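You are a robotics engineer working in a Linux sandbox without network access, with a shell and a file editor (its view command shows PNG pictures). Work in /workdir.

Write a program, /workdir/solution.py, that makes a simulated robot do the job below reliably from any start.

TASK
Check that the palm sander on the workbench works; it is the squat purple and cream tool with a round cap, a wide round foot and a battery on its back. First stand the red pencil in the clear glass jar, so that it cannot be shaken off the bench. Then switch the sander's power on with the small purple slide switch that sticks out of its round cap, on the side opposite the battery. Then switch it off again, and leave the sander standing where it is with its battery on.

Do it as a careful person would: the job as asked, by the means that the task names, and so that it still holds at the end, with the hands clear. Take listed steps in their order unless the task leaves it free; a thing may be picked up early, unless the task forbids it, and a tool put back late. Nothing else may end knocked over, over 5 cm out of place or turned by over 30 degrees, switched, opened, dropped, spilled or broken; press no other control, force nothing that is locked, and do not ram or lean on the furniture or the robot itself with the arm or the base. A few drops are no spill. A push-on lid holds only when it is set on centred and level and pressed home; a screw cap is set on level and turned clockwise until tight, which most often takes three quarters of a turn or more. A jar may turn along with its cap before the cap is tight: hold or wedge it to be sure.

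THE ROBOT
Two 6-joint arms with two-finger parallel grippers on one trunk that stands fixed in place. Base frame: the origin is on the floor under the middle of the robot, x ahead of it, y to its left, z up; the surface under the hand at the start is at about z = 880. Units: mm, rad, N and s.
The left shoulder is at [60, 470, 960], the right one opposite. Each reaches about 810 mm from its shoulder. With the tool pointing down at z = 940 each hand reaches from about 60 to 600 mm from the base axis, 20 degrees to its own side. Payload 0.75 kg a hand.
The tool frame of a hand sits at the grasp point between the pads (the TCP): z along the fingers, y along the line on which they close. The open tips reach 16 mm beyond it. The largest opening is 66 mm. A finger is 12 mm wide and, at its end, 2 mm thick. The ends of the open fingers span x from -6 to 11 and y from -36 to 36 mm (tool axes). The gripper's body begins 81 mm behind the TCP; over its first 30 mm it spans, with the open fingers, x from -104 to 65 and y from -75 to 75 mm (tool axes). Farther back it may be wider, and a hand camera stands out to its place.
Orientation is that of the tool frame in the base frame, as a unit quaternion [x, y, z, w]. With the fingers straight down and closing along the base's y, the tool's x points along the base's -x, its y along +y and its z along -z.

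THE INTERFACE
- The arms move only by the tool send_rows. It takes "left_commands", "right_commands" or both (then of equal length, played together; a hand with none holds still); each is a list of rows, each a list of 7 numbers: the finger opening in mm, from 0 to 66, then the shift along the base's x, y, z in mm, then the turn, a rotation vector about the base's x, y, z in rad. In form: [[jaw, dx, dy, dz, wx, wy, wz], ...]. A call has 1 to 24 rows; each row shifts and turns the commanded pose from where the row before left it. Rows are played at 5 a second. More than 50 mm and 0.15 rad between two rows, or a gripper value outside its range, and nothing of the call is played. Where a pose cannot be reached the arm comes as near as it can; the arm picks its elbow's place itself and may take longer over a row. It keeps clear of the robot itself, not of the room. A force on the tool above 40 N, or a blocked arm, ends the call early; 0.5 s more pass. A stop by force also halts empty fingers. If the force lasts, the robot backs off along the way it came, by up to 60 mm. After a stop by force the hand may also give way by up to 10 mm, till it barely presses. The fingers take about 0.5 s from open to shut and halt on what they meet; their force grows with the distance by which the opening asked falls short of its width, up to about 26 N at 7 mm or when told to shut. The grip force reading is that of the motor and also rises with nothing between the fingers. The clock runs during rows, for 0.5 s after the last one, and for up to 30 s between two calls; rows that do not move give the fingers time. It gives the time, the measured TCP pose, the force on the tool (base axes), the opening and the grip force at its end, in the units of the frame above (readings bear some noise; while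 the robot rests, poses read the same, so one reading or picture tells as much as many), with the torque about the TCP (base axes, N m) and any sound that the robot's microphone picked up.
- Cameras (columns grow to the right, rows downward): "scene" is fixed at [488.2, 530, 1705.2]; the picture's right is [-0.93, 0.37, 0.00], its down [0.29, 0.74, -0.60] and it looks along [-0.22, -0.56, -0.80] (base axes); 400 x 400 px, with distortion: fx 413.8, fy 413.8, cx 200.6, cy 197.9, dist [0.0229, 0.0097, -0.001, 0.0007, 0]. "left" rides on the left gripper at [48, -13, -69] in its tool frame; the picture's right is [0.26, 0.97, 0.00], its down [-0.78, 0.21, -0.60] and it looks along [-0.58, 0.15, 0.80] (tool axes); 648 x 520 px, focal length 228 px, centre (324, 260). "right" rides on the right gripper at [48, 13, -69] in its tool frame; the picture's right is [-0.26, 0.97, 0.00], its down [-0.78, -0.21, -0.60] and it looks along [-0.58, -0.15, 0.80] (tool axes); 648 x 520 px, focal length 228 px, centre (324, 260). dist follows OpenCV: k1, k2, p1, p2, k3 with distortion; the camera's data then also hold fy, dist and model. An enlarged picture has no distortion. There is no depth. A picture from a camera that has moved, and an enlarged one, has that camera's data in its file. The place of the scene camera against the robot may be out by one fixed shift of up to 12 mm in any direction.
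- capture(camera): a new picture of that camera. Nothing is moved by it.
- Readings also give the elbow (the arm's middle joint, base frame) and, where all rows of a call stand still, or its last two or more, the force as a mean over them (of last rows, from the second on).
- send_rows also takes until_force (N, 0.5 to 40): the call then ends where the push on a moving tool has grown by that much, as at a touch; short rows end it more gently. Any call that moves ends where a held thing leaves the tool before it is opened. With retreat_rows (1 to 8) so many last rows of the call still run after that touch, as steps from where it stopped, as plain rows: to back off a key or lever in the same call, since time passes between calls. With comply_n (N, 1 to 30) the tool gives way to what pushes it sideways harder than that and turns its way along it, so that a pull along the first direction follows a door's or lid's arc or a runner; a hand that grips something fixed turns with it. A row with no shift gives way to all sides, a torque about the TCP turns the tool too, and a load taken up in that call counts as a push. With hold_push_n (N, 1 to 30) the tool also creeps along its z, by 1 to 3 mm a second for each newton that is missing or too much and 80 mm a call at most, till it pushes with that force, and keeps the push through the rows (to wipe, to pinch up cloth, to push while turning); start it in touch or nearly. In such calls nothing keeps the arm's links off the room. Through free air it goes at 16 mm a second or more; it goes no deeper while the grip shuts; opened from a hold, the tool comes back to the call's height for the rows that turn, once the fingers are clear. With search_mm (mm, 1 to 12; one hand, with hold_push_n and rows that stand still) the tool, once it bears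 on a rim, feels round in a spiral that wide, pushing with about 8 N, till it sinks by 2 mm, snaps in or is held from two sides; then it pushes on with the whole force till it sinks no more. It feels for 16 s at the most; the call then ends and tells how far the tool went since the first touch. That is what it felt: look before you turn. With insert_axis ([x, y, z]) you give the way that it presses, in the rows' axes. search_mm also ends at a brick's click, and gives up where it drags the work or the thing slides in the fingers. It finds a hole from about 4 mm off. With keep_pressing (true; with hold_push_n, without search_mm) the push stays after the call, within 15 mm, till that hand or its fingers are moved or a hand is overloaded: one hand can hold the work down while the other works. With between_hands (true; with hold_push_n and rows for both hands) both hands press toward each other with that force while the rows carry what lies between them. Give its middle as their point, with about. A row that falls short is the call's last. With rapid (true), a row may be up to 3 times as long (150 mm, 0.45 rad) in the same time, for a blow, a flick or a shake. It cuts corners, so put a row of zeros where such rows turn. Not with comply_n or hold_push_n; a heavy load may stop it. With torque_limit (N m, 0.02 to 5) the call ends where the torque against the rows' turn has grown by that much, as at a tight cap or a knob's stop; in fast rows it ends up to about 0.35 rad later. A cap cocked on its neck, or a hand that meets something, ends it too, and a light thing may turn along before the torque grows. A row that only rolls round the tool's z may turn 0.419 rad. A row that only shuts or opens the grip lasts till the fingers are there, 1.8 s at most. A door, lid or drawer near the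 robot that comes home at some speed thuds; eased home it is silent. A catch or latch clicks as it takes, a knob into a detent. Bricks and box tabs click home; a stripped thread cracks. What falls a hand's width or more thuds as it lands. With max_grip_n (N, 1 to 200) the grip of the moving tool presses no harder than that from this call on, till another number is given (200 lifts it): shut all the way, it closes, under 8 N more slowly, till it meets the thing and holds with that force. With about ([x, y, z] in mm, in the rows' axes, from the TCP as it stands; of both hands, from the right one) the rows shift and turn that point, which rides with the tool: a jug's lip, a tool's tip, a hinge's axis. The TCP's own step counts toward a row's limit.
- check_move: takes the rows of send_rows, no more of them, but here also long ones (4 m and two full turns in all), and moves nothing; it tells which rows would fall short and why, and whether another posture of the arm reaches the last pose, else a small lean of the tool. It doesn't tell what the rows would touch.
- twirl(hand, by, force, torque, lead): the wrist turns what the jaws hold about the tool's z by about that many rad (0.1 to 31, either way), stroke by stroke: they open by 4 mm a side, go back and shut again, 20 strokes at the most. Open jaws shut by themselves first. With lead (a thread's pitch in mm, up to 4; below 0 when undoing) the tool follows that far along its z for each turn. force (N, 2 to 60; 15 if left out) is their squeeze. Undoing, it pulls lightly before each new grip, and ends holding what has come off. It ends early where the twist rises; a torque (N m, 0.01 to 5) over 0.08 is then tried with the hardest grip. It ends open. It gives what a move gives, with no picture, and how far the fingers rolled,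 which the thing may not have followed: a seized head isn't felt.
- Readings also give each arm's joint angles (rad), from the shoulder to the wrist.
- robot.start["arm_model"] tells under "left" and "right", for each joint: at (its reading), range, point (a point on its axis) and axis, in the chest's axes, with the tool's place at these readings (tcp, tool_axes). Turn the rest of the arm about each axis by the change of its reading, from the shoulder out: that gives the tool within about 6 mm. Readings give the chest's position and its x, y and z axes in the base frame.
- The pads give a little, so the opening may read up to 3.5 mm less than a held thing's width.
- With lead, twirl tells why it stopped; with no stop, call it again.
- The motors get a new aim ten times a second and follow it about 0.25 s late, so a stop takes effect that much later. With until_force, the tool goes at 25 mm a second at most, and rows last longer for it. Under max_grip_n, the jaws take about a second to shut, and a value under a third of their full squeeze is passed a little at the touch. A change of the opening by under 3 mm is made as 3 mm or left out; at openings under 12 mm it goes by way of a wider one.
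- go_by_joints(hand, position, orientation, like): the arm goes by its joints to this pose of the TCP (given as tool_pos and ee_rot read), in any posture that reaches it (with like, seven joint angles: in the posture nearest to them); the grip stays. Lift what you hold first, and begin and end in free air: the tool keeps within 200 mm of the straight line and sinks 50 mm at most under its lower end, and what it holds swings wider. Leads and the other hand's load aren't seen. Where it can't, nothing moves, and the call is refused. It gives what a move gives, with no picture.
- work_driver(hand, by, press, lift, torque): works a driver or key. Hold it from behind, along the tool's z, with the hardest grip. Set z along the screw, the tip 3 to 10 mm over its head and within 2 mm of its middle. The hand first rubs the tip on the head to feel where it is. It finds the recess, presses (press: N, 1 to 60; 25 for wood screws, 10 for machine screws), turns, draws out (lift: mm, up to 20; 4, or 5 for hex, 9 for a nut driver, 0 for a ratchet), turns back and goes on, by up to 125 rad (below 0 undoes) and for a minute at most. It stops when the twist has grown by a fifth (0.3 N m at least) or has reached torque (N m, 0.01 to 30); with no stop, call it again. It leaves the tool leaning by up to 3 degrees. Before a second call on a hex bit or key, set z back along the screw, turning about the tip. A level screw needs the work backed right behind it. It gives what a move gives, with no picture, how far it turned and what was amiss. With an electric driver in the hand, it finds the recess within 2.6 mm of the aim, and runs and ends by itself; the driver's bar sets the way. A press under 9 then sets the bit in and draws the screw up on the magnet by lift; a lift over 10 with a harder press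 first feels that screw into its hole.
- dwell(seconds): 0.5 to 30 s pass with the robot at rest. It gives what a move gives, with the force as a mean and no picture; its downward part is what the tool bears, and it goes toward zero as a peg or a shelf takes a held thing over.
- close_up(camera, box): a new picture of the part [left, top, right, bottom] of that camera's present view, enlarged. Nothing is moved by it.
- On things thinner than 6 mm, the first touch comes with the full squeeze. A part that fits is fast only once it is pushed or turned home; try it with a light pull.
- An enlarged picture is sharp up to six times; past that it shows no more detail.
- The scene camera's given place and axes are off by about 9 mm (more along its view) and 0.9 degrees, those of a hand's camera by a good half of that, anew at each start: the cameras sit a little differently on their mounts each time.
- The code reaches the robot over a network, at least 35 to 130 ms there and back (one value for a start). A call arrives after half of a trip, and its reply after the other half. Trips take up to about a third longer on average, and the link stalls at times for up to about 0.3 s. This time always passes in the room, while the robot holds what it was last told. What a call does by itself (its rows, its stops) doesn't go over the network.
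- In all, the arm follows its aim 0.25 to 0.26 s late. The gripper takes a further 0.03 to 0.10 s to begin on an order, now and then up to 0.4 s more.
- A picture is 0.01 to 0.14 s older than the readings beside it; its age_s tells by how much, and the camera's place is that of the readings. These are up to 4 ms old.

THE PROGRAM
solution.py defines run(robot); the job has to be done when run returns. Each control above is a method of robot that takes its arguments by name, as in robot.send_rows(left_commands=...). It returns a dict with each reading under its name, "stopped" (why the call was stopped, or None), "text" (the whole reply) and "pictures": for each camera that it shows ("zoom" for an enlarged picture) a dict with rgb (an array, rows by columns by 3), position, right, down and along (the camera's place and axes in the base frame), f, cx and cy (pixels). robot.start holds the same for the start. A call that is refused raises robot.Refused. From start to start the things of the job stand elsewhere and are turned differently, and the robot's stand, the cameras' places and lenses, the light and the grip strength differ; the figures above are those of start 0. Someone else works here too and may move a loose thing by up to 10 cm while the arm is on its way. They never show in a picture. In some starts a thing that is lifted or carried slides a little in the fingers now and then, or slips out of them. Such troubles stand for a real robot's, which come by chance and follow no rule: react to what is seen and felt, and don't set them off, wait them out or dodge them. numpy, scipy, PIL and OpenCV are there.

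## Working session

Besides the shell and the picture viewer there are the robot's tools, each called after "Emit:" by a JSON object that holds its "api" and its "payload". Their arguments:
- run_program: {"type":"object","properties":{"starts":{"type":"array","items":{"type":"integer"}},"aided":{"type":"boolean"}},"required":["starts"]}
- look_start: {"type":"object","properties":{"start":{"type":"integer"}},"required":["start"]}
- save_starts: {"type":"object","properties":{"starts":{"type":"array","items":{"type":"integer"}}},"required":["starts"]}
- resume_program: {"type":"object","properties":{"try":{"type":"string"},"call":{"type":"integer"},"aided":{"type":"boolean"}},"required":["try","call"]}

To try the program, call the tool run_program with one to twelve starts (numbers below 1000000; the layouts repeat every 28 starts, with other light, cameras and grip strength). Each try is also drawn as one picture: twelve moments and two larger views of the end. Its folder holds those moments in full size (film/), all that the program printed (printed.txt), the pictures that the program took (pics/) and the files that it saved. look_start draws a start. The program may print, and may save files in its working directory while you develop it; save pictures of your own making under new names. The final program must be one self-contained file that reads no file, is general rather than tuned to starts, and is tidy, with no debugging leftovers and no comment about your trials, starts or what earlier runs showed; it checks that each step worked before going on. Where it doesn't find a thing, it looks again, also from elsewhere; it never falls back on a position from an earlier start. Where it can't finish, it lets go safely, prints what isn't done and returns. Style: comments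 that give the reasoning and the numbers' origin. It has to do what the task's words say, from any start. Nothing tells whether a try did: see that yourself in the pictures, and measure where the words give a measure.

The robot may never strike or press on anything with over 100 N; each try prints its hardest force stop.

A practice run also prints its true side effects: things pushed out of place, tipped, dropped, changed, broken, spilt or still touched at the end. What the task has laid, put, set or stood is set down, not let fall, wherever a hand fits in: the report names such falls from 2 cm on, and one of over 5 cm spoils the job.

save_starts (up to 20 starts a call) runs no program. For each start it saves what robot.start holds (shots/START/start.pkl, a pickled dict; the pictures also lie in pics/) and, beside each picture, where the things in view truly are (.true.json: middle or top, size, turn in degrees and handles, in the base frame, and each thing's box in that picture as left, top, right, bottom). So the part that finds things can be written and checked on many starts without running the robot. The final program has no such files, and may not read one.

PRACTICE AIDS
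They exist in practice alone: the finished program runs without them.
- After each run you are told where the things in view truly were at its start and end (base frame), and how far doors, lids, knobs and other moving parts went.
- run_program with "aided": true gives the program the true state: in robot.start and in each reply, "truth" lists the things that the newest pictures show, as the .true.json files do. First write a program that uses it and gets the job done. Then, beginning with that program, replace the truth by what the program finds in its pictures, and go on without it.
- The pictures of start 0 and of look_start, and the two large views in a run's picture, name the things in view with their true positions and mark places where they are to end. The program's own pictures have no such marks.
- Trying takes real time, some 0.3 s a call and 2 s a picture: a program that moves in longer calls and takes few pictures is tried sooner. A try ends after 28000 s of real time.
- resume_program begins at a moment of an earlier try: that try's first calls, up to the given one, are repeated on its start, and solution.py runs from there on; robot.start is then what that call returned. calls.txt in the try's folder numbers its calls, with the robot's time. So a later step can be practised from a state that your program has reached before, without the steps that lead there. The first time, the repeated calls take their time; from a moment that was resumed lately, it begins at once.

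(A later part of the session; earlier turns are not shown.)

```bash
cd /workdir/dev; cat devhead.py m1_geom.py m2_arm.py devtail.py build.py mk.sh
```

```text
import pickle, time, traceback, os  # DEV
LOG = []  # DEV
DEBUG = {}  # DEV
NOTES = []  # DEV
def note(*a):  # DEV
    with np.printoptions(precision=1, suppress=True, linewidth=250):  # DEV
        NOTES.append(' '.join('%.2f' % x if isinstance(x, float) else str(x) for x in a))  # DEV
import numpy as _np; _np.set_printoptions(legacy='1.25')  # DEV
import itertools

import cv2
import numpy as np
from scipy.ndimage import map_coordinates
from scipy.optimize import least_squares
from scipy.spatial.transform import Rotation

UP = np.array([0.0, 0.0, 1.0])
BENCH = 880.0  # height of the bench top, from the robot's description


class Trouble(Exception):
    """A step could not be done, or could not be seen to have worked."""


# ---------------------------------------------------------------- geometry


def unit(v):
    v = np.asarray(v, float)
    return v / np.linalg.norm(v, axis=-1, keepdims=True)


def rot(vector):
    return Rotation.from_rotvec(np.array(vector, float)).as_matrix()


def rotvec(matrix):
    return Rotation.from_matrix(matrix).as_rotvec()


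def heading(angle):
    return np.array([np.cos(angle), np.sin(angle), 0.0])


def bearing(v):
    return float(np.arctan2(v[1], v[0]))


def wrap(angle):
    return (angle + np.pi) % (2 * np.pi) - np.pi


class Pose:
    """A rigid placing: calling it maps points from its own frame outward."""

    def __init__(self, p=(0, 0, 0), R=np.eye(3)):
        self.p, self.R = np.array(p, float), np.array(R, float)

    def __call__(self, points):
        return np.asarray(points, float) @ self.R.T + self.p

    def __matmul__(self, other):
        return Pose(self(other.p), self.R @ other.R)

    def inverse(self):
        return Pose(-self.R.T @ self.p, self.R.T)

    def shifted(self, by):
        return Pose(self.p + by, self.R)

    def toward(self, other, share):
        turn = rotvec(other.R @ self.R.T)
        return Pose(self.p + share * (other.p - self.p), rot(share * turn) @ self.R)

    def gap(self, other):
        """Distance (mm) and angle (rad) to another pose."""
        return np.linalg.norm(other.p - self.p), np.linalg.norm(rotvec(other.R @ self.R.T))


def turn_about(point, vector):
    return Pose(point - rot(vector) @ point, rot(vector))


def hand_facing(forward, lean):
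    """Tool axes with the hand camera looking along `forward` (a level direction)
    and the fingers leaning `lean` rad from straight down toward it."""
    z = np.sin(lean) * forward - np.cos(lean) * UP
    y = np.cross(UP, forward)
    return np.column_stack([np.cross(y, z), y, z])


def rings(profile, count=72):
    """Points on the solid of revolution with these (radius, height) corners."""
    a = np.linspace(0, 2 * np.pi, count, endpoint=False)
    return np.concatenate([np.column_stack([r * np.cos(a), r * np.sin(a), np.full(count, z)])
                           for r, z in profile])


def corners(low, high):
    return np.array([[x, y, z] for x in (low[0], high[0]) for y in (low[1], high[1])
                     for z in (low[2], high[2])], float)


# ---------------------------------------------------------------- pictures


class View:
    """A picture with its pinhole camera; lens distortion is taken out first."""

    def __init__(self, picture):
        self.f = np.array([picture["f"], picture.get("fy", picture["f"])], float)
        self.c = np.array([picture["cx"], picture["cy"]], float)
        self.rgb = np.ascontiguousarray(picture["rgb"])
        if np.any(picture.get("dist", 0)):
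            K = np.array([[self.f[0], 0, self.c[0]], [0, self.f[1], self.c[1]], [0, 0, 1]])
            self.rgb = cv2.undistort(self.rgb, K, np.array(picture["dist"], float))
        self.size = np.array(self.rgb.shape[1::-1])
        axes = np.column_stack([picture["right"], picture["down"], picture["along"]])
        self.pose = Pose(picture["position"], Rotation.from_matrix(axes).as_matrix())
        # Logarithms make colour a difference between channels, whatever the light;
        # adding 6 keeps the grain of near-black pixels from counting as colour.
        smooth = cv2.GaussianBlur(self.rgb.astype(np.float32), (0, 0), 0.8)
        r, g, b = np.moveaxis(np.log(smooth + 6), -1, 0)
        self.shade = g
        self.red = np.minimum(r - g, r - b) - np.maximum(g - b, 0)  # pencil 1, floor 0.3
        self.purple = (r + b) / 2 - g - np.abs(r - b) / 4           # sander 0.2, wood 0
        self.hidden = np.zeros(g.shape, np.uint8)                   # by the hand's own fingers

    def depth(self, points):
        return (np.asarray(points, float) - self.pose.p) @ self.pose.R[:, 2]

    def pixel(self, points):
        local = (np.asarray(points, float) - self.pose.p) @ self.pose.R
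        return local[..., :2] / np.maximum(local[..., 2:], 1.0) * self.f + self.c

    def ray(self, pixels):
        xy = (np.asarray(pixels, float) - self.c) / self.f
        return unit(np.concatenate([xy, np.ones(xy.shape[:-1] + (1,))], -1) @ self.pose.R.T)

    def at_height(self, pixels, z):
        ray = self.ray(pixels)
        return self.pose.p + ray * (z - self.pose.p[2]) / np.minimum(ray[..., 2:], -1e-3)

    def grain(self, point):
        """The size of a pixel at this point, in mm."""
        return self.depth(point) / self.f[0]

    def shows(self, pixels, margin=0):
        within = np.all((pixels >= margin) & (pixels <= self.size - 1 - margin), axis=-1)
        return within & (sample(self.hidden, pixels, order=0) == 0)

    def on_plane(self, image, plane, reach):
        """The image redrawn on a pose's xy plane from -reach to reach, one pixel a mm,
        rows along x; 0 where the camera sees nothing."""
        steps = np.arange(-reach, reach + 1)
        points = plane(np.stack(np.meshgrid(steps, steps, 0, indexing="ij"), -1)[:, :, 0])
        pixels = self.pixel(points).astype(np.float32)
        return cv2.remap(image, pixels, None, cv2.INTER_LINEAR) * self.shows(pixels)

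    def filled(self, points):
        """Mask of the convex hull of these points."""
        mask = np.zeros(self.rgb.shape[:2], np.uint8)
        hull = cv2.convexHull(np.clip(self.pixel(points), -3000, 3000).astype(np.float32))
        return cv2.fillConvexPoly(mask, np.round(hull * 16).astype(np.int32), 1, shift=4) > 0


def sample(image, pixels, order=1):
    return map_coordinates(image, [pixels[..., 1], pixels[..., 0]], order=order, mode="nearest")


# ---------------------------------------------------------------- the arms


# Balls that enclose a gripper (tool frame): fingers, rail, camera, side housing, motor.
HAND_BALLS = np.array([[3, 0, 0, 25], [0, 0, -40, 45], [0, 45, -87, 35], [0, -45, -87, 35],
                       [54, 0, -77, 30], [-80, 0, -110, 40], [0, 0, -130, 40], [0, 0, -180, 40]])


def between(balls, others):
    """The least gap between two sets of balls."""
    apart = np.linalg.norm(balls[:, None, :3] - others[:, :3], axis=2)
    return np.min(apart - balls[:, 3:] - others[:, 3])


class Chain:
    """Forward and inverse kinematics from robot.start["arm_model"]."""

    WEIGHT = np.array([1, 1, 1, 200, 200, 200.0])  # 1 rad counts as the hand's length

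    def __init__(self, start, side):
        model = start["arm_model"][side]
        chest = Pose(start["chest position"], np.array(start["chest axes"], float).T)
        self.used = [i for i, axis in enumerate(model["axis"]) if np.any(axis)]
        self.at = np.array(model["at"])[self.used]
        self.low, self.high = np.array(model["range"])[self.used].T
        self.points = chest(np.array(model["point"])[self.used])
        self.axes = unit(np.array(model["axis"])[self.used] @ chest.R.T)
        tool_axes = Rotation.from_matrix(np.array(model["tool_axes"]).T).as_matrix()
        self.tool = chest @ Pose(model["tcp"], tool_axes)
        self.shoulder, elbow, wrist = self.points[[1, 2, 4]]
        self.sign = np.sign(self.shoulder[1])  # mirrors y for the right arm
        self.span = np.linalg.norm(elbow - self.shoulder) + np.linalg.norm(wrist - elbow)
        self.hand_length = np.linalg.norm(self.tool.p - wrist)

    def forward(self, q):
        """The tool's pose, and a point and an axis for each joint."""
        link, points, axes = Pose(), [], []
        turns = rot(self.axes * (q - self.at)[:, None])
        for point, axis, turn in zip(self.points, self.axes, turns):
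            points.append(link(point))
            axes.append(link.R @ axis)
            link = link @ Pose(point - turn @ point, turn)
        return link @ self.tool, np.array(points), np.array(axes)

    def inverse(self, goal, q, rounds=30):
        """Damped least squares from q: the joint angles and the miss in mm."""
        for _ in range(rounds):
            tool, points, axes = self.forward(q)
            miss = np.r_[goal.p - tool.p, rotvec(goal.R @ tool.R.T)] * self.WEIGHT
            if np.linalg.norm(miss) < 0.02:
                break
            J = np.vstack([np.cross(axes, tool.p - points).T, axes.T]) * self.WEIGHT[:, None]
            step = np.linalg.solve(J.T @ J + 16 * np.eye(6), J.T @ miss)
            q = np.clip(q + step * min(1, 0.5 / np.abs(step).max()), self.low, self.high)
        return q, np.linalg.norm(miss)

    def path(self, start, end):
        """Postures along an even turn of all joints, inside a row's 50 mm and 0.15 rad."""
        poses = [self.forward(q)[0] for q in np.linspace(start, end, 13)]
        steps = np.array([a.gap(b) for a, b in zip(poses, poses[1:])]) / [35, 0.12]
        count = int(max(12 * steps.max(), np.abs(end - start).max() / 0.12)) + 2
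        return np.linspace(start, end, count)[1:]

    def balls(self, q):
        """Balls (x, y, z, radius) that enclose the arm, the two fingers' first."""
        tool, joints, _ = self.forward(q)
        links = np.concatenate([np.linspace(joints[4], joints[2], 6),
                                np.linspace(joints[2], joints[1], 5)])
        return np.r_[np.c_[tool(HAND_BALLS[:, :3]), HAND_BALLS[:, 3]],
                     np.c_[links, np.full(len(links), 55)]]

    def ease(self, q):
        """How far (rad) a posture is from a joint's stop, a straight elbow or a
        straight wrist; near the last two a small step needs a large joint turn."""
        return min(np.min(q - self.low), np.min(self.high - q), q[2] - 0.3, q[4] - 0.25)

    def posture(self, goal):
        """Joint angles for a pose with elbow up and wrist bent down, or None."""
        wrist = goal([0, 0, -self.hand_length])
        if np.linalg.norm(wrist - self.shoulder) > self.span:
            return None
        q = np.array([self.at[0], 0.0, 1.3, 0.0, 1.3, 0.0])
        tool, points, axes = self.forward(q)
        swing = bearing(wrist - points[1]) - bearing(points[4] - points[1])
        q[0] += wrap(swing) * axes[0][2]
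        tool, points, axes = self.forward(q)
        upright = tool.R.T @ rot(np.cross(goal.R[:, 2], tool.R[:, 2])) @ goal.R
        q[5] = bearing(upright[:, 0]) * (axes[5] @ tool.R[:, 2])
        for roll in (q[5], -q[5]):
            found, miss = self.inverse(goal, np.clip(np.r_[q[:5], roll], self.low, self.high))
            if miss < 0.5 and self.ease(found) > 0.12 and abs(found[3]) < 2.2:
                return found
        return None

    def follow(self, poses):
        """Postures that lead from each of these poses on to the next, or None."""
        postures = [self.posture(poses[0])]
        for pose in poses[1:]:
            if postures[-1] is not None:
                q, miss = self.inverse(pose, postures[-1])
                postures.append(q if miss < 0.5 and self.ease(q) > 0.12 else None)
        return None if postures[-1] is None else postures


class Arm:
    """One arm. Rows are steps of the commanded pose, which no reply tells; so it is
    tracked here, and taken afresh from the readings after each move through free air."""

    # How far each joint trails its command before it slips (rad), measured by
    # reversing in small steps; taken a little low so that it never overshoots.
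    DRAG = np.array([0.003, 0.013, 0.008, 0.002, 0.004, 0.002])

    def __init__(self, robot, side):
        self.robot, self.side = robot, side
        self.chain = Chain(robot.start, side)
        self.read(robot.start)
        self.command = self.pose
        self.jaw = 66.0
        self.eye = View(robot.start["pictures"][side])  # the camera, in the tool frame
        self.eye.pose = self.pose.inverse() @ self.eye.pose
        self.mount = Pose()      # mends the camera's given place
        # At rest the hand is ahead of its own shoulder, 300 mm over the bench.
        x, y, _ = self.chain.shoulder
        self.rest = Pose([x + 220, 0.9 * y, BENCH + 300], hand_facing(heading(0), 0))

    def read(self, reply):
        self.reply = reply
        side = self.side
        self.pose = Pose(reply[side + "_tool_pos"],
                         Rotation.from_quat(reply[side + "_ee_rot"]).as_matrix())
        # The pose is read more finely than the joint angles are.
        joints = np.array(reply[side + "_joint angles"])[self.chain.used]
        self.q = self.chain.inverse(self.pose, joints)[0]
        self.opening = reply[side + "_opening"]

    def play(self, poses, jaw=None, **options):
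        """Send one row for each commanded pose. True if nothing stopped it."""
        self.jaw = self.jaw if jaw is None else float(np.clip(jaw, 0, 66))
        for first in range(0, len(poses), 24):
            rows = []
            for pose in poses[first:first + 24]:
                step = np.r_[pose.p - self.command.p, rotvec(pose.R @ self.command.R.T)]
                rows.append([self.jaw] + step.tolist())
                self.command = pose
            self.read(self.robot.send_rows(**{self.side + "_commands": rows}, **options))
            if self.reply["stopped"]:
                note('STOPPED', self.reply['time_s'], self.pose.p, self.reply["stopped"][:70])  # DEV
                self.command = self.pose  # as the robot sets it after a stop
                return False
        return True

    def grip(self, jaw, rows=3, **options):
        return self.play([self.command] * rows, jaw, **options)

    def press(self, force, rows, step=(0, 0, 0), jaw=None, **options):
        """Bear down with about that force, shifting by `step` in each row."""
        before = self.pose
        poses = [self.command.shifted((i + 1) * np.array(step)) for i in range(rows)]
        done = self.play(poses, jaw, hold_push_n=force, insert_axis=(-UP).tolist(), **options)
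        if done:  # The robot has moved its own command down at least as far as the tool sank.
            self.command = self.command.shifted(UP * (self.pose.p[2] - before.p[2]))
        return done

    def go(self, goal, stride=30.0, turn=0.1, jaw=None, **options):
        """Go straight until the *reading* is at the goal: each joint's command leads
        by its drag, the way it has to turn. `stride` is the mm per row (0.2 s)."""
        chain, start = self.chain, self.command
        distance, angle = self.pose.gap(goal)
        target = before = self.q
        for share in np.linspace(0, 1, int(max(distance / 40, angle / 0.2)) + 2)[1:]:
            before = target
            target, miss = chain.inverse(self.pose.toward(goal, share), target)
        if miss > 3:
            raise Trouble("the %s hand cannot reach where it has to go" % self.side)
        lag = np.clip(chain.inverse(start, self.q)[0] - self.q, -self.DRAG / 2, self.DRAG / 2)
        moving = np.abs(target - before) > 0.0007
        lead = np.where(moving, np.sign(target - before) * self.DRAG, lag)
        end = chain.forward(target + lead)[0]
        distance, angle = start.gap(end)
        count = int(max(distance / stride, angle / turn)) + 1
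        poses = [start.toward(end, (i + 1) / count) for i in range(count)]
        if not self.play(poses + [end], jaw, **options):
            return False
        self.command = chain.forward(np.where(moving, self.q, target) + lead)[0]
        return True

    def swing(self, target):
        """Turn all joints evenly to a posture; no wrist can flip on such a way."""
        start = self.chain.inverse(self.command, self.q)[0]
        end = target + np.sign(target - self.q) * self.DRAG
        return self.play([self.chain.forward(q)[0] for q in self.chain.path(start, end)])

    def settle(self, goal, within=0.8, **options):
        """Go to the goal and mend what the soft joints leave over. False if something is
        in the way: each further go would press on it harder, so the last two are taken back."""
        for number in range(5):
            before = self.pose
            if not self.go(goal, **options):
                return False
            distance, angle = self.pose.gap(goal)
            note('      settle', self.side, self.pose.p - goal.p, np.degrees(angle))  # DEV
            if distance < within and angle < 0.01 + within / 200:
                break
            if number and distance > 12 and self.pose.gap(before)[0] < 0.2 * distance:
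                note('BLOCKED')  # DEV
                return self.go(self.pose.shifted(2 * (self.pose.p - goal.p))) and distance < 20
        return True

    def look(self, target, span):
        """An enlarged picture of about `span` mm round a place, or of as much of that
        as the hand's camera sees. Its camera is placed truly against the fingers."""
        eye, local = self.eye, self.pose.inverse()(target)
        size = eye.size * np.clip(span / eye.grain(local) / eye.size[0], 0.2, 1)
        corner = np.clip(eye.pixel(local) - size / 2, 0, eye.size - size)
        box = [int(v) for v in np.r_[corner, corner + size]]
        reply = self.robot.close_up(camera=self.side, box=box)
        view = View(reply["pictures"]["zoom"])
        view.pose = self.pose @ self.mount @ self.pose.inverse() @ view.pose
        for side in (1, -1):
            view.hidden |= view.filled(self.pose(finger_points(self.opening, side, FINGER[:, 0])))
        margin = 2 * int(1.5 / view.grain(self.pose(TIP))) + 1
        view.hidden = cv2.dilate(view.hidden, np.ones((margin, margin)))
        LOG.append(dict(side=self.side, pic=reply["pictures"]["zoom"], reply=self.reply, truth=reply.get('truth'), p=view.pose.p, R=view.pose.R, hidden=np.packbits(view.hidden), tag=DEBUG.pop('tag', '')))  # DEV
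        note('  look', len(LOG) - 1, LOG[-1]['tag'], self.side, 't', self.reply['time_s'], self.pose.p, 'open', self.opening)  # DEV
        return view

    def find_fingers(self):
        """The camera sits up to 12 mm off its given place, more than the switch stands
        out. So see where the fingers are in its pictures, at two openings."""
        sights = []
        for jaw in (50, 25):
            self.grip(jaw)
            DEBUG['tag'] = 'calib'  # DEV
            view = self.look(self.pose(TIP), 115)
            view.pose, view.hidden[:] = self.pose.inverse() @ view.pose, 0
            sights.append((view, self.opening))
        fingers = fit_fingers(sights)
        note('  fingers', DEBUG['fingers'])  # DEV
        if fingers is not None:
            self.mount = fingers.inverse() @ self.mount
        return fingers is not None
_run = run  # DEV
def run(robot):  # DEV
    try: _run(robot)  # DEV
    except Exception: print(traceback.format_exc()[-900:])  # DEV
    print([n[:70] for n in NOTES if n.startswith(('TROUBLE', 'STOPPED'))][:8])  # DEV
    open('notes.txt', 'w').write('\n'.join(NOTES)); pickle.dump(LOG, open('log.pkl', 'wb'))  # DEV
import sys
files=sys.argv[1:]
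open('/workdir/solution.py','w').write(''.join(open('/workdir/dev/'+f).read() for f in files))
cd /workdir/dev; python3 build.py devhead.py m1_geom.py m2_arm.py m3_see.py m4_plan.py m5_job.py devtail.py; python3 -c "
import sys; sys.path.insert(0,'/workdir'); import solution"
```

```bash
cd /workdir/dev; cat m3_see.py
```

```text
# ---------------------------------------------------------------- shapes
# Sizes in mm. They belong to the things themselves and come from outlines fitted
# to close pictures.

PENCIL_LENGTH, PENCIL_RADIUS = 172.0, 4.0
PAINT_LENGTH = 134.0  # the red part; point and eraser take about the same from each end
JAR_RADIUS, JAR_HEIGHT, JAR_FLOOR = 36.0, 108.0, 7.0
RIM_RADIUS = 30.5  # to the middle of the glass at the mouth

TIP = np.array([3.0, 0.0, 16.0])  # between the ends of the fingers, in the tool frame
# Sections of a finger: tool z, from x, to x, and from y, to y beyond half the opening.
FINGER = np.array([[16, -2, 8, 0, 1.6], [-20, -14.5, 15.1, 3.3, 17.7],
                   [-48, -25, 26, 6, 25], [-74, -18, 20, 8, 27]])

# The sander's frame: origin under the middle of the foot, x toward the switch, z up.
# Its convex parts, each with whether it is purple (else cream).
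CAP = rings([(35.8, 105.9), (41.8, 115), (42.3, 122), (40.4, 130), (36.6, 134.6),
             (20, 139.7), (0, 142)])
BATTERY = np.concatenate([corners((-61, -35.2, 38), (-88, 35.2, 148)),
                          corners((-97, -35.2, 38), (-88, 35.2, 144.5)),
                          corners((-100.4, -35.2, 38), (-88, 35.2, 136)),
                          corners((-52, -28, 44), (-88, 28, 128))])
SANDER = [(rings([(61.5, 1.6), (61.5, 9), (59.2, 14.1), (35.6, 45.8), (36.1, 47.3)]), True),
          (rings([(9.6, 38), (9.6, 65)], 24)[:, [0, 2, 1]] + 33 * UP, True),  # dust port
          (rings([(36.1, 47.3), (34.1, 63.5)]), False),
          (rings([(34.1, 63.5), (35.5, 105.9)]), False),
          (corners((-52, -28, 44), (-28, 28, 124)), False),                   # battery's seat
          (CAP, True), (BATTERY, True)]
# The switch is 16 mm wide, spans z = 114 to 128 and stands out to x = 49.
SWITCH_Y = {False: -4.4, True: 4.6}  # its middle when off and when on


def finger_points(opening, side, depths):
    """The four corners of a finger's section at each of these tool z."""
    x0, x1, y0, y1 = (np.interp(-np.asarray(depths), -FINGER[:, 0], c) for c in FINGER.T[1:])
    return np.concatenate([np.column_stack([x, side * (opening / 2 + y), depths])
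                           for x in (x0, x1) for y in (y0, y1)])


# ---------------------------------------------------------------- fitting outlines


def paint(view, pose, parts):
    """Which part shows in each pixel (0 for none, else its place in the list that is
    returned too, counted from 1). Parts are drawn from the farthest to the nearest."""
    far = [-np.linalg.norm(pose(points.mean(0)) - view.pose.p) for points, _ in parts]
    parts = [parts[i] for i in np.argsort(far)]
    labels = np.zeros(view.shade.shape, np.uint8)
    for label, (points, _) in enumerate(parts, 1):
        labels[view.filled(pose(points))] = label
    return labels, parts


def square_to(directions):
    return unit(directions)[..., ::-1] * [1, -1]


def outline(view, pose, parts):
    """Model points on the visible borders of the marked parts, with the picture
    direction that leads out of the marked colour there."""
    labels, parts = paint(view, pose, parts)
    marks = np.array([False] + [marked for _, marked in parts])
    found, normals = [], []
    for label, (points, marked) in enumerate(parts, 1):
        pixels = view.pixel(pose(points))
        hull = cv2.convexHull(pixels.astype(np.float32), returnPoints=False)[:, 0]
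        hull = np.r_[hull, hull[0]]
        sides = np.diff(pixels[hull], axis=0)
        run = np.r_[0, np.cumsum(np.linalg.norm(sides, axis=1))]
        stops = np.linspace(0, run[-1], int(np.clip(run[-1] / 4, 20, 400)), endpoint=False)
        dense = np.column_stack([np.interp(stops, run, c) for c in points[hull].T])
        at = view.pixel(pose(dense))
        normal = square_to(sides[np.searchsorted(run, stops, "right") - 1])
        inner, outer = (sample(labels, at + d * normal, order=0) for d in (-3, 3))
        keep = view.shows(at, 6) & (inner == label) & (outer < label) & (marks[outer] != marked)
        found.append(dense[keep])
        normals.append(normal[keep] * (1 if marked else -1))
    return np.concatenate(found), np.concatenate(normals)


def strongest(steps, signal, weight, reach, least):
    """For each row the step at which the signal peaks, near ones preferred; nan where
    it stays under `least`. A parabola through the neighbours places it finely."""
    merit = signal * weight * np.exp(-0.5 * (steps / reach) ** 2)
    rows, best = np.arange(len(signal)), np.clip(merit.argmax(1), 1, len(steps) - 2)
    a, b, c = (signal[rows, best + k] for k in (-1, 0, 1))
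    fine = np.clip(0.5 * (a - c) / np.minimum(a - 2 * b + c, -1e-6), -1, 1)
    return np.where(merit.max(1) > least, steps[best] + fine * (steps[1] - steps[0]), np.nan)


def trace_edges(view, mark, pose, points, normals, reach):
    """How far (pixels) along each normal the marked, darker colour really ends."""
    steps = np.arange(-reach - 4, reach + 4.1, 0.5)
    line = view.pixel(pose(points))[:, None] + steps[:, None] * normals[:, None]
    light, marked = sample(np.exp(view.shade), line), sample(mark, line)
    rise, leaves = light[:, 9:-7] - light[:, 7:-9], marked[:, :-16] * (1 - marked[:, 16:])
    return view, points, normals, strongest(steps[8:-8], rise, leaves, reach, 4)  # above the grain


def fit_pose(trace, start, doubt, reaches):
    """Move a pose until a model's outline lies on what the pictures show.

    trace(pose, reach) gives for each picture: its view, model points on the outline,
    their normals in the picture, and how far along these the outline is seen.
    doubt is how far the start may be out in shift (mm) and turn (rad).
    Returns the pose and the share of the outline that the pictures confirm."""
    def placed(x):
        return Pose(start.p + x[:3], rot(x[3:]) @ start.R)

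    def misses(x):
        pose = placed(x)
        return np.concatenate([np.sum((view.pixel(pose(points)) - pixels) * normals, axis=1)
                               for view, points, pixels, normals in seen])

    x = np.zeros(6)
    for reach in reaches:
        seen, total = [], 0
        for view, points, normals, offsets in trace(placed(x), reach):
            pixels = view.pixel(placed(x)(points)) + offsets[:, None] * normals
            ok, total = np.isfinite(offsets), total + len(points)
            seen.append((view, points[ok], pixels[ok], normals[ok]))
        scale = max(reach / 5, 0.5)
        x = least_squares(lambda x: np.r_[misses(x), scale * x / doubt], x, loss="cauchy",
                          f_scale=scale, x_scale=[1, 1, 1, 0.01, 0.01, 0.01], max_nfev=15).x
    # A model that is mostly out of view is not confirmed by the little that shows.
    return placed(x), np.sum(np.abs(misses(x)) < 1.3) / max(total, 60)


def ramp(values, low, high):
    return np.clip((values - low) / (high - low), 0, 1)


def summits(score, least, count):
    """Places of the highest local maxima."""
    places = np.argwhere((score == cv2.dilate(score, np.ones((15, 15)))) & (score > least))
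    return places[np.argsort(-score[tuple(places.T)])][:count]


def levelling(view, thing):
    """A camera is read up to 6 degrees wrong. This is the move that mends that, by
    turning it until a thing stands upright and lifting it until that is on the bench."""
    mend = turn_about(view.pose.p, np.cross(thing.R[:, 2], UP))
    return mend.shifted((BENCH - mend(thing.p)[2]) * UP)


# ---------------------------------------------------------------- the fingers


def fit_fingers(sights):
    """Where the fingers truly lie in the tool frame that the camera's data assume, or
    None. sights: (view in the tool frame, opening); the fingers must stand out dark."""
    def trace(pose, reach):
        for view, opening in sights:
            parts = [(finger_points(opening, side, [16, -20]) - TIP, True) for side in (1, -1)]
            points, normals = outline(view, pose, parts)
            near = points[:, 2] > -26  # the straight, tapered ends
            bench = np.percentile(view.shade, 75)
            dark = 1 - ramp(view.shade, bench - 0.45, bench - 0.25)
            yield trace_edges(view, dark, pose, points[near], normals[near], reach)

    doubt = np.array([5, 5, 5, 0.005, 0.005, 0.005])  # of a hand camera's mount
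    reaches = np.array([12, 8, 5, 2.5, 1, 0.5]) / sights[0][0].grain(TIP)
    pose, share = fit_pose(trace, Pose(TIP), doubt, reaches)
    DEBUG['fingers'] = (round(share, 2), pose.p - TIP, np.degrees(rotvec(pose.R)))  # DEV
    return pose @ Pose(-TIP) if share > 0.8 else None


# ---------------------------------------------------------------- the sander


def fit_sander(view, start, reaches=(20, 14, 10, 6, 4, 3)):
    """The sander's pose near `start`, or None if the picture does not bear it out."""
    purple = ramp(view.purple, 0.0, 0.06)

    def trace(pose, reach):
        yield trace_edges(view, purple, pose, *outline(view, pose, SANDER), reach)

    pose, share = fit_pose(trace, start, np.array([20, 20, 10, 0.05, 0.05, 0.1]), reaches)
    DEBUG['share'] = round(share, 2)  # DEV
    upright = pose.R[2, 2] > np.cos(0.17) and abs(pose.p[2] - BENCH) < 45
    return pose if share > 0.5 and upright else None


def find_sander(view, centre):
    """Try each purple patch as large as the cap for it, with the battery on every side
    in turn. Other purple tools do not have this outline."""
    purple = ramp(view.purple, 0.0, 0.06)
    flat = view.on_plane(purple, Pose(centre + 122 * UP), 330)
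    radius = 3 * np.hypot(*np.mgrid[-18:19, -18:19])
    core, band = radius < 38, (radius > 46) & (radius < 54)
    caps = cv2.filter2D(flat[::3, ::3], -1, core / core.sum() - 0.6 * band / band.sum())
    guesses = []
    for place in summits(caps, 0.3, 6):
        for angle in np.radians(np.arange(0, 360, 15)):
            pose = Pose(centre + np.r_[3 * place - 330, 0], rot(angle * UP))
            labels, parts = paint(view, pose, SANDER)
            marked = np.array([False] + [marked for _, marked in parts])[labels]
            inside = marked & (view.hidden == 0)
            around = (cv2.dilate(labels, np.ones((15, 15))) > 0) & ~marked & (view.hidden == 0)
            if inside.any() and around.any():
                guesses.append((purple[inside].mean() - purple[around].mean(), pose))
    guesses.sort(key=lambda guess: -guess[0])
    DEBUG['guess'] = [round(float(g[0]), 2) for g in guesses[:1] + [g for g in guesses if np.linalg.norm(g[1].p - guesses[0][1].p) > 50][:1]]  # DEV
    fits = (fit_sander(view, pose) for contrast, pose in guesses[:3] if contrast > 0.4)
    return next((pose for pose in fits if pose is not None), None)


def lamp_lit(view, sander):
    """Whether the power lamp in the middle of the cap is alight: a white spot in a halo
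    of about 55 mm^2 that is greener than the cap. Only the cap's crown counts, as the
    battery shows green too."""
    if not view.shows(view.pixel(sander(rings([(5, 141)])))).all():
        raise Trouble("the sander's lamp is out of sight")
    crown = view.purple[view.filled(sander(rings([(16, 140)])))]
    halo = np.sum(crown < np.median(crown) - 0.2) * view.grain(sander(140 * UP)) ** 2
    DEBUG['glow'] = halo  # DEV
    return halo > 15


# ---------------------------------------------------------------- the jar


def fit_rim(view, start, contrast):
    """The pose of the jar's rim near `start`, and the share of it that shows as a line
    darker than its sides by at least `contrast` (as a logarithm)."""
    ring, grain = rings([(RIM_RADIUS, 0)], 90), view.grain(start.p)
    side = int(2 * max(2.5 / grain, 2))  # half pixels from the line to clear of it

    def trace(pose, reach):
        pixels = view.pixel(pose(ring))
        normals = square_to(np.roll(pixels, -1, 0) - np.roll(pixels, 1, 0))
        keep = view.shows(pixels)
        steps = np.arange(-int(2 * reach) - side, int(2 * reach) + side + 1) / 2
        shade = sample(view.shade, pixels[keep, None] + steps[:, None] * normals[keep, None])
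        dark = np.minimum(shade[:, :-2 * side], shade[:, 2 * side:]) - shade[:, side:-side]
        yield view, ring[keep], normals[keep], strongest(steps[side:-side], dark, 1, reach, contrast)

    reaches = np.maximum(np.array([5, 3.5, 2.5, 2]) / grain, 2)
    return fit_pose(trace, start, np.array([15, 15, 15, 0.04, 0.04, 0.01]), reaches)


def dark_rings(view, centre, reach, least, nods=(0,)):
    """Poses of thin dark rings that would be the rim of a jar within `reach` of a bench
    point, the darkest first. Of clear glass only the rim shows well.
    In a slanting view its size hangs on the camera's tilt, so several `nods` are tried."""
    mouth = centre + JAR_HEIGHT * UP
    width = 2 * int(max(3 / view.grain(mouth), 2)) + 1
    lines = ramp(cv2.morphologyEx(view.shade, cv2.MORPH_BLACKHAT, np.ones((width, width))), 0.08, 0.4)
    off = np.abs(np.hypot(*np.mgrid[-44:45, -44:45]) - RIM_RADIUS)
    ring, beside = off < 2, (off > 7) & (off < 12)
    level_axis = heading(bearing(mouth - view.pose.p) + np.pi / 2)
    found = []
    for nod in nods:
        plane = turn_about(view.pose.p, nod * level_axis) @ Pose(mouth)
        flat = cv2.dilate(view.on_plane(lines, plane, reach + 45), np.ones((3, 3)))
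        score = cv2.filter2D(flat, -1, ring / ring.sum() - beside / beside.sum())
        found += [(score[tuple(place)], plane @ Pose(np.r_[place - reach - 45, 0]))
                  for place in summits(score, least, 3)]
    DEBUG['rings'] = sorted([round(float(g[0]), 2) for g in found])[::-1][:4]  # DEV
    return [pose for _, pose in sorted(found, key=lambda guess: -guess[0])[:4]]


def find_jar(view, guesses, contrast):
    """The pose of the middle of the jar's underside under the first of these rings that
    is a level rim, or None."""
    for start in guesses:
        rim, share = fit_rim(view, start, contrast)
        DEBUG.setdefault('jar', []).append((round(float(share), 2), round(start.gap(rim)[0]), round(np.degrees(np.arccos(rim.R[2, 2])))))  # DEV
        if share > 0.5 and start.gap(rim)[0] < 0.12 * view.depth(start.p) and rim.R[2, 2] > np.cos(0.17):
            return rim @ Pose(-JAR_HEIGHT * UP)
    return None


# ---------------------------------------------------------------- the pencil


def red_streaks(view):
    """Straight red streaks in the picture, largest first, each as its two end pixels
    and its width. Pieces in one line are joined, as glints and the jar's rim cut it."""
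    _, labels, stats, _ = cv2.connectedComponentsWithStats((view.red > 0.5).astype(np.uint8))
    large = np.flatnonzero(stats[1:, cv2.CC_STAT_AREA] >= 12) + 1
    pixels = np.argwhere(np.isin(labels, large))[:, ::-1]
    owner = labels[pixels[:, 1], pixels[:, 0]]
    streaks = []
    for label in large[np.argsort(-stats[large, cv2.CC_STAT_AREA])][:8]:
        members = owner == label
        if members.sum() < 12:
            continue
        for _ in range(3):
            middle = pixels[members].mean(0)
            _, spread, axes = np.linalg.svd(pixels[members] - middle, full_matrices=False)
            width = spread[1] * np.sqrt(12 / members.sum()) + 1  # of an evenly filled strip
            run, aside = axes @ (pixels - middle).T
            past = np.abs(run - np.clip(run, run[members].min(), run[members].max()))
            # A piece that mostly lies beside the line is some other red thing.
            in_line = np.bincount(owner, np.abs(aside)) < 0.4 * width * np.bincount(owner)
            members = members | (in_line[owner] & (owner > 0) & (past < 6 * width))
        owner[members] = 0
        if spread[0] > 3 * spread[1]:
            ends = middle + np.outer([run[members].min(), run[members].max()], axes[0])
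            streaks.append((ends, width))
    return streaks


def find_lying_pencil(view, bench, expected=None):
    """The two ends of the pencil on the bench, or None. Its length is known, so it is
    enough that one end of its paint is in plain sight. Where it is `expected`, any part
    of the paint will do, for fingers, sander or a glint may hide the rest."""
    found = []
    for pixels, width in red_streaks(view):
        ends = view.at_height(pixels, BENCH + PENCIL_RADIUS)
        length, along = np.linalg.norm(ends[1] - ends[0]), unit(ends[1] - ends[0])
        shortest = 45 if expected is None else 25
        if not (shortest < length < 165 and 4 < width * view.grain(ends.mean(0)) < 16):
            continue
        beyond = ends + np.outer([-4, 4], along)
        plain = view.shows(view.pixel(beyond)) & ~bench.hides(view.pose.p, beyond)
        DEBUG['pencil'] = (round(length), plain)  # DEV
        runs = np.array([PAINT_LENGTH / 2, length - PAINT_LENGTH / 2])  # from ends[0] to the middle
        if plain.sum() == 1 or length > 120:
            run = runs[plain].mean() if plain.any() else runs.mean()
        elif expected is not None:
            run = np.clip((expected.mean(0) - ends[0]) @ along, runs[1], runs[0])
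        else:
            continue
        found.append(ends[0] + np.outer(run + np.array([-0.5, 0.5]) * PENCIL_LENGTH, along))
    if expected is not None:
        found = sorted(found + [ends[::-1] for ends in found], key=lambda ends: np.linalg.norm(ends - expected))
    return found[0] if found else None
```

```bash
cd /workdir/dev; cat m4_plan.py
```

```text
# ---------------------------------------------------------------- room for the hand

# Blocks that enclose a gripper more closely, as (low, high) corners in the tool frame:
# rail, camera, its stalk, side housing, its stalk, motor and wrist.
HAND_BLOCKS = [((-19, -75, -100), (25, 75, -74)), ((42, -25, -90), (66, 25, -64)),
               ((25, -19, -88), (42, 19, -76)), ((-104, -26, -135), (-55, 26, -86)),
               ((-55, -12, -125), (-30, 12, -100)), ((-32, -22, -140), (25, 22, -100)),
               ((-38, -38, -235), (38, 38, -140))]
EYE = np.array([48.0, 0.0, -69.0])  # about where either hand's camera sits
JAW_WIDE = 30.0  # leaves 11 mm each side of the pencil and 7 mm each side of the switch
STAND_OFF = np.array([30, 0, 65])  # from the pinch of the switch to where the lamp is read


def block(low, high, step=16):
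    grid = [np.linspace(a, b, int((b - a) / step) + 2) for a, b in zip(low, high)]
    points = np.stack(np.meshgrid(*grid), -1).reshape(-1, 3)
    return points[np.any((points == low) | (points == high), axis=1)]


HAND = np.concatenate([block(*b) for b in HAND_BLOCKS])


def hand_points(opening):
    depths = np.arange(16, -75, -9)
    return np.concatenate([HAND] + [finger_points(opening, side, depths) for side in (1, -1)])


def outside(*excess):
    """Signed distance to a box or cylinder, from how far each bound is passed."""
    excess = np.stack(excess)
    return np.linalg.norm(np.maximum(excess, 0), axis=0) + np.minimum(excess.max(0), 0)


class Bench:
    """Where the things of the job were last seen; None for what was not."""

    def __init__(self):
        self.sander = None  # its pose
        self.jar = None     # the middle of its underside
        self.pencil = None  # its two ends, while it lies on the bench
        self.jar_filled = False

    def to_sander(self, points):
        if self.sander is None:
            return np.full(points.shape[:-1], 200.0)
        x, y, z = np.moveaxis(self.sander.inverse()(points), -1, 0)
        r = np.hypot(x, y)
        return np.min([outside(r - 62, z - 15), outside(r - 52, z - 30), outside(r - 45, z - 142),
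                       outside(abs(x + 68) - 33, abs(y) - 36, abs(z - 92) - 56),  # battery
                       outside(abs(x) - 12, abs(y - 45) - 22, z - 45)], axis=0)   # dust port

    def distance(self, points):
        """From each point to the nearer of sander and jar."""
        if self.jar is None:
            return self.to_sander(points)
        # A pencil leaning in the jar reaches about 65 mm from its axis, on any side.
        radius, height = (65, JAR_FLOOR + PENCIL_LENGTH) if self.jar_filled else (JAR_RADIUS, JAR_HEIGHT)
        x, y, z = np.moveaxis(points - self.jar, -1, 0)
        return np.minimum(self.to_sander(points), outside(np.hypot(x, y) - radius, z - height))

    def hides(self, eye, points, margin=5):
        """Whether the sander stands between the eye and each of these points."""
        return self.to_sander(np.linspace(points, eye, 40)).min(0) < margin

    def astray(self, points):
        """How far points reach off the strip of bench that is known to be solid and bare.
        It runs sideways under the sander, between the front edge and the other tools."""
        ahead = np.asarray(points)[..., 0] - self.sander.p[0]
        return np.max(np.maximum(np.maximum(ahead - 90, -150 - ahead), 0))

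    def room(self, poses, points):
        """The least clearance of these tool points over these poses. A point's place
        is the less sure the farther it is from the tips: 0.06 per mm covers 3.5 degrees."""
        doubt = 0.06 * np.linalg.norm(points - TIP, axis=1)
        return min(np.min(self.distance(pose(points)) - doubt) for pose in poses)


def with_point_at(axes, point, place):
    """The tool pose with these axes that puts a tool point at a place."""
    return Pose(place - axes @ point, axes)


def aimed(axes, target, distance, angle=0.2, aside=0.0):
    """The pose with these axes whose camera has the target that far away, `angle` rad
    from the fingers' direction and `aside` rad to one side. The view is free from -0.2
    to 0.45 rad; the finger tips show at 0.49."""
    aim = EYE + distance * unit([-np.sin(angle), np.tan(aside), np.cos(angle)])
    return with_point_at(axes, aim, target)


# ---------------------------------------------------------------- ways to hold the pencil


class Hold:
    """The pencil in the fingers, pinched `length` mm from its lower end. That end points
    to the camera's side and `slant` rad ahead, so that the hand can stay above the jar;
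    `swerve` is how far it points out of the fingers' plane. Between things that stand
    close, the hand is tipped by `roll` about the lying pencil."""

    PINCH = TIP - [0, 0, PENCIL_RADIUS]

    def __init__(self, length, slant, swerve=0.0, roll=0.0):
        self.length, self.slant, self.swerve, self.roll = length, slant, swerve, roll
        self.way = unit([np.cos(slant), swerve, np.sin(slant)])
        self.end = self.PINCH + length * self.way

    def points(self, distances=np.linspace(0, PENCIL_LENGTH, 18)):
        """Tool points that far up the pencil from its lower end."""
        return self.end - np.outer(distances, self.way)

    def sweep(self):
        """Where the pencil may be after a slip: 20 mm out and 0.4 rad round."""
        return np.concatenate([Hold(self.length + 20, self.slant + turn).points()
                               for turn in (-0.4, 0, 0.4)])

    def lying(self, lower, upper):
        """The tool pose at which the pencil so held lies level between these ends."""
        along = unit(upper - lower)
        return with_point_at(rot(self.roll * along) @ hand_facing(along, -self.slant), self.end, lower)


def pick_worth(chain, bench, hold, ends, least=3):
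    """How good that hold on the bench and the way down to it are. None if they are out of
    reach, have less room than `least`, or show the camera under 30 mm of the paint."""
    pose, paint = hold.lying(*ends), np.linspace(*ends, 35)[4:-4]  # points 5 mm apart
    path = [pose.shifted(height * UP) for height in (150, 100, 60, 30, 0)]
    room = min(bench.room(path, hand_points(JAW_WIDE)), pose(HAND)[:, 2].min() - BENCH - 12)
    postures = chain.follow(path[::2]) if room > least else None
    if postures is None:
        return None
    seen = 60
    for above in path[::4]:
        x, _, z = (above.inverse()(paint) - EYE).T
        seen = min(seen, 5 * np.sum((x < 0.15 * z) & ~bench.hides(above(EYE), paint, 0)))
    worth = np.interp(room, [-6, 3, 10, 25], [-25, 3, 10, 16]) + 30 * min(*map(chain.ease, postures), 0.5)
    return worth + 0.5 * seen - 0.5 * bench.astray(pose(TIP)) if seen >= 30 else None


def way_out(chain, bench, hold, pose):
    """The shortest level pull after which the pinched pencil can be lifted, for it may
    lie under the battery's overhang; None if there is none. What is close to begin with
    must only come no closer."""
    hand, pencil = hand_points(2 * PENCIL_RADIUS), hold.points()
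    pulls = [far * heading(angle) for far in (15, 30, 45, 70, 100, 140)
             for angle in np.radians(np.arange(0, 360, 30))]
    hand_room, pencil_room = (bench.room([pose], points) - 1 for points in (hand, pencil))
    for margin, pull in itertools.product((12, 4), [np.zeros(3)] + pulls):
        path = [pose.shifted(share * pull) for share in (0, 0.25, 0.5, 0.75)]
        path += [pose.shifted(pull + height * UP) for height in (0, 35, 70, 110, 150)]
        if (bench.room(path, pencil) > min(pencil_room, margin) and bench.room(path, hand) > min(hand_room, 3)
                and bench.astray(path[-1](pencil)) <= bench.astray(pose(pencil)) + 1
                and chain.follow(path[::4]) is not None):
            return pull
    return None


def plan_pick(chain, bench, failed):
    """The best hold of the lying pencil, its (lower, upper) ends and the pull, or None.
    A long hold lets the hand stay above the jar, and a slant near 0.2 rad still lays the
    whole tip against the pencil. Failing those, any hold serves to fetch it into the open;
    and only then is the allowance for the hand's doubtful place cut into."""
    for_jar = ((155, 145, 135, 125), (0.4, 0.2, 0.0), (0, -0.2, 0.2))  # lengths, slants, rolls
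    for_fetching = (np.arange(160, 10, -21), (0.6, 0.4, 0.2, -0.1, -0.4, -0.7), (0, -0.25, 0.25, -0.5, 0.5))
    for least, choices in itertools.product((3, -6), (for_jar, for_fetching)):
        found = []
        for ends, length, slant, roll in itertools.product((bench.pencil, bench.pencil[::-1]), *choices):
            hold = Hold(length, slant, roll=roll)
            worth = pick_worth(chain, bench, hold, ends, least)
            if worth is not None:
                again = sum(np.all(np.less(hold.lying(*ends).gap(pose), (25, 0.1))) for pose in failed)
                flaws = 25 * abs(slant - 0.2) + 35 * abs(roll) + 0.1 * abs(length - 135) + 8 * again
                found.append((worth - flaws, hold, ends))
        for _, hold, ends in sorted(found, key=lambda way: -way[0])[:8]:
            pull = way_out(chain, bench, hold, hold.lying(*ends))
            if pull is not None:
                return hold, ends, pull
    return None


def plan_lay(chain, bench, hold):
    """The (lower, upper) ends of a place in the open where the pencil so held can be
    laid and taken up again, or None."""
    found = []
    for dx, y, angle in itertools.product((-30, -70), np.arange(-100, 451, 50), np.radians(np.arange(0, 360, 45))):
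        middle = np.array([bench.sander.p[0] + dx, chain.sign * y, BENCH + PENCIL_RADIUS])
        ends = middle + np.outer([-1, 1], heading(angle)) * PENCIL_LENGTH / 2
        clear = bench.distance(np.linspace(*ends, 12) + 40 * UP).min() - bench.astray(ends)
        worth = pick_worth(chain, bench, hold, ends) if clear > 45 else None
        if worth is not None:
            found.append((worth + 0.2 * min(clear, 90), ends))
    return max(found, key=lambda place: place[0])[1] if found else None


def insertion(chain, bench, hold, angle):
    """Poses that stand the held pencil in the jar with the hand facing that way:
    (worth, [over the mouth, just in it, near the floor], postures on the way), or None."""
    forward, depth, found = heading(angle), JAR_HEIGHT - JAR_FLOOR, []
    for tilt in np.radians([0, 8, 16]):
        axes = hand_facing(forward, np.pi / 2 - hold.slant - tilt)
        down = axes @ hold.way
        # The lower end goes in at the middle of the mouth; when it is down, the pencil
        # crosses the jar's axis at half height. The last 15 mm are felt for.
        foot = bench.jar + UP * (JAR_FLOOR + depth / 2) - down * depth / 2 / down[2]
        ends = [bench.jar + (JAR_HEIGHT + 45) * UP, bench.jar + (JAR_HEIGHT - 25) * UP, foot + 15 * UP]
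        poses = [with_point_at(axes, hold.end, end) for end in ends]
        away = poses[2].shifted(-60 * forward + 30 * UP)
        room = bench.room(poses + [poses[2].shifted(-15 * UP), away], hand_points(JAW_WIDE))
        low = min(poses[2](HAND)[:, 2]) - BENCH
        postures = chain.follow([poses[0], poses[2], away]) if room > 3 and low > 45 else None
        if postures is not None:
            ease, swing = min(map(chain.ease, postures)), np.abs(np.diff(postures, axis=0)).max()
            found.append((min(room, 30) + 40 * min(ease, 0.5) - 30 * tilt - 10 * swing, poses, postures))
    return max(found, key=lambda way: way[0]) if found else None


def fit_hold(sights, tool, hold, error):
    """The hold and the tool's true offset from its reading that explain the pencil's
    streaks in these views; also the largest miss that is left in each, in mm.
    sights: (view, the streak's lower and upper pixel, whether the lower is the paint's end)."""
    def placed(x):
        return Hold(hold.length + x[3], hold.slant + x[4], hold.swerve + x[5]), error + x[:3]

    def misses(x):
        held, offset = placed(x)
        bare = (PENCIL_LENGTH - PAINT_LENGTH) / 2
        painted, found = tool(held.points([bare, bare + 80])) + offset, []
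        for view, pixels, whole in sights:
            low, high = view.pixel(painted)
            off = (pixels - low) * view.grain(painted[0])
            found += [*(off @ square_to(high - low)), whole * off[0] @ unit(high - low)]
        return np.array(found)

    doubt = np.array([15, 15, 12, 12, 0.3, 0.2])  # against pictures that are good to 2 mm
    x = least_squares(lambda x: np.r_[misses(x) / 2, x / doubt], np.zeros(6), x_scale=doubt).x
    return (*placed(x), np.abs(misses(x)).reshape(-1, 3).max(1))


# ---------------------------------------------------------------- places to look from


class Lookout:
    """A pose from which the free hand's camera sees the jar's mouth."""

    def __init__(self, pose, balls, mouth, worth):
        eye = pose(EYE)
        self.pose, self.balls, self.worth, self.side = pose, balls, worth, bearing(eye - mouth)
        self.sight = np.c_[np.linspace(mouth, eye, 20)[4:], np.full(16, 10)]

    def clear_of(self, balls):
        return between(self.balls, balls) > 40 and between(self.sight, balls) > 0


def find_lookouts(chain, bench):
    """Lookouts within this arm's reach that see past the sander. Near ones are worth more,
    and so are steep ones, from which the rim shows as a wide oval against the bench."""
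    mouth = bench.jar + JAR_HEIGHT * UP
    rim, deep = mouth + rings([(RIM_RADIUS, 0)], 8), bench.jar + np.outer([25, 60], UP)
    hand, found = hand_points(66), []
    for angle, lean, aside, distance in itertools.product(
            np.radians(np.arange(-30, 151, 10)), (0.55, 0.75, 0.9, 1.05), (-0.45, 0, 0.45),
            (320, 380, 440, 500, 560, 620)):
        pose = aimed(hand_facing(heading(-chain.sign * angle), lean), mouth, distance, 0.08, aside)
        q = chain.posture(pose) if pose(HAND)[:, 2].min() > BENCH + 160 else None
        if q is None or bench.hides(pose(EYE), rim, 8).any() or bench.room([pose], hand) < 25:
            continue
        steep = unit(pose(EYE) - mouth)[2]
        worth = (20 * min(chain.ease(q), 0.4) - 0.03 * distance + 60 * min(steep, 0.62)
                 - 4 * bench.hides(pose(EYE), deep).sum() - 4 * abs(aside))
        found.append(Lookout(pose, chain.balls(q), mouth, worth))
    return found


def best_pair(lookouts):
    """Two good lookouts that see the jar from well different sides: (merit, pair), or None."""
    worth, side = np.array([[place.worth, place.side] for place in lookouts]).reshape(-1, 2).T
    cross = np.abs(np.sin(side[:, None] - side))
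    merit = np.where(cross > 0.3, worth[:, None] + worth + 40 * np.minimum(cross, 0.85), -np.inf)
    if not np.isfinite(merit).any():
        return None
    return merit.max(), [lookouts[i] for i in np.unravel_index(merit.argmax(), merit.shape)]


def plan_facing(chain, bench, hold, lookouts):
    """The best way for the holding hand to face at the jar, and the lookouts that it
    leaves free; or None."""
    found = []
    for angle in np.radians(np.arange(-150, 151, 15)):
        way = insertion(chain, bench, hold, angle)
        if way is not None:
            worth, _, postures = way
            balls = np.concatenate([chain.balls(q) for q in postures])
            free = [place for place in lookouts if place.clear_of(balls)]
            pair = best_pair(free)
            if pair is not None:
                found.append((worth + pair[0], angle, free))
    return max(found, key=lambda way: way[0])[1:] if found else None


def plain_views(chain, bench):
    """Poses that have the finger tips against bare bench, the likeliest first. The bench
    is known to run sideways under the sander, and to be bare away from the things."""
    found = []
    for dx, y in itertools.product((-30, -70, 10), np.arange(-500, 501, 40)):
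        spot = np.array([bench.sander.p[0] + dx, y, BENCH])
        pose = aimed(hand_facing(heading(0), 0), spot, 240, 0.49)
        clear = bench.distance(spot + 60 * UP)
        if bench.pencil is not None:
            clear = min(clear, np.linalg.norm(np.linspace(*bench.pencil, 12) - spot, axis=1).min())
        if bench.room([pose], hand_points(66)) > 30 and chain.posture(pose) is not None:
            found.append((min(clear, 130) - 0.3 * abs(dx + 30) - 0.03 * abs(y), pose))
    poses = []
    for _, pose in sorted(found, key=lambda spot: -spot[0]):
        if all(pose.gap(other)[0] > 70 for other in poses):
            poses.append(pose)
    return poses


def plan_switch(chain, sander):
    """How easily this arm works the switch (0 if it cannot), and the pose in the sander's
    frame that pinches the switch were it at y = 0.

    The fingers come from above, leaning 20 degrees toward the cap so that their edges
    run upright past it, or leaning more where that keeps the elbow well bent. The tips'
    corners stay 2 mm off the cap, whose bulge they must pass, and have 4.5 mm of the switch."""
    found = [(0, None)]
    for lean in np.radians([20, 30, 40, 50, 60, 70]):
        corner = np.array([44.5, 0, np.interp(lean, [0.35, 0.9], [115, 122])])
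        pinch = with_point_at(hand_facing(heading(np.pi), lean), [-2, 0, 16], corner)
        postures = chain.follow([sander @ pinch.shifted(STAND_OFF), sander @ pinch])
        if postures is not None:
            found.append((min(*map(chain.ease, postures), 0.47) - 0.05 * lean, pinch))
    return max(found, key=lambda way: way[0])
```

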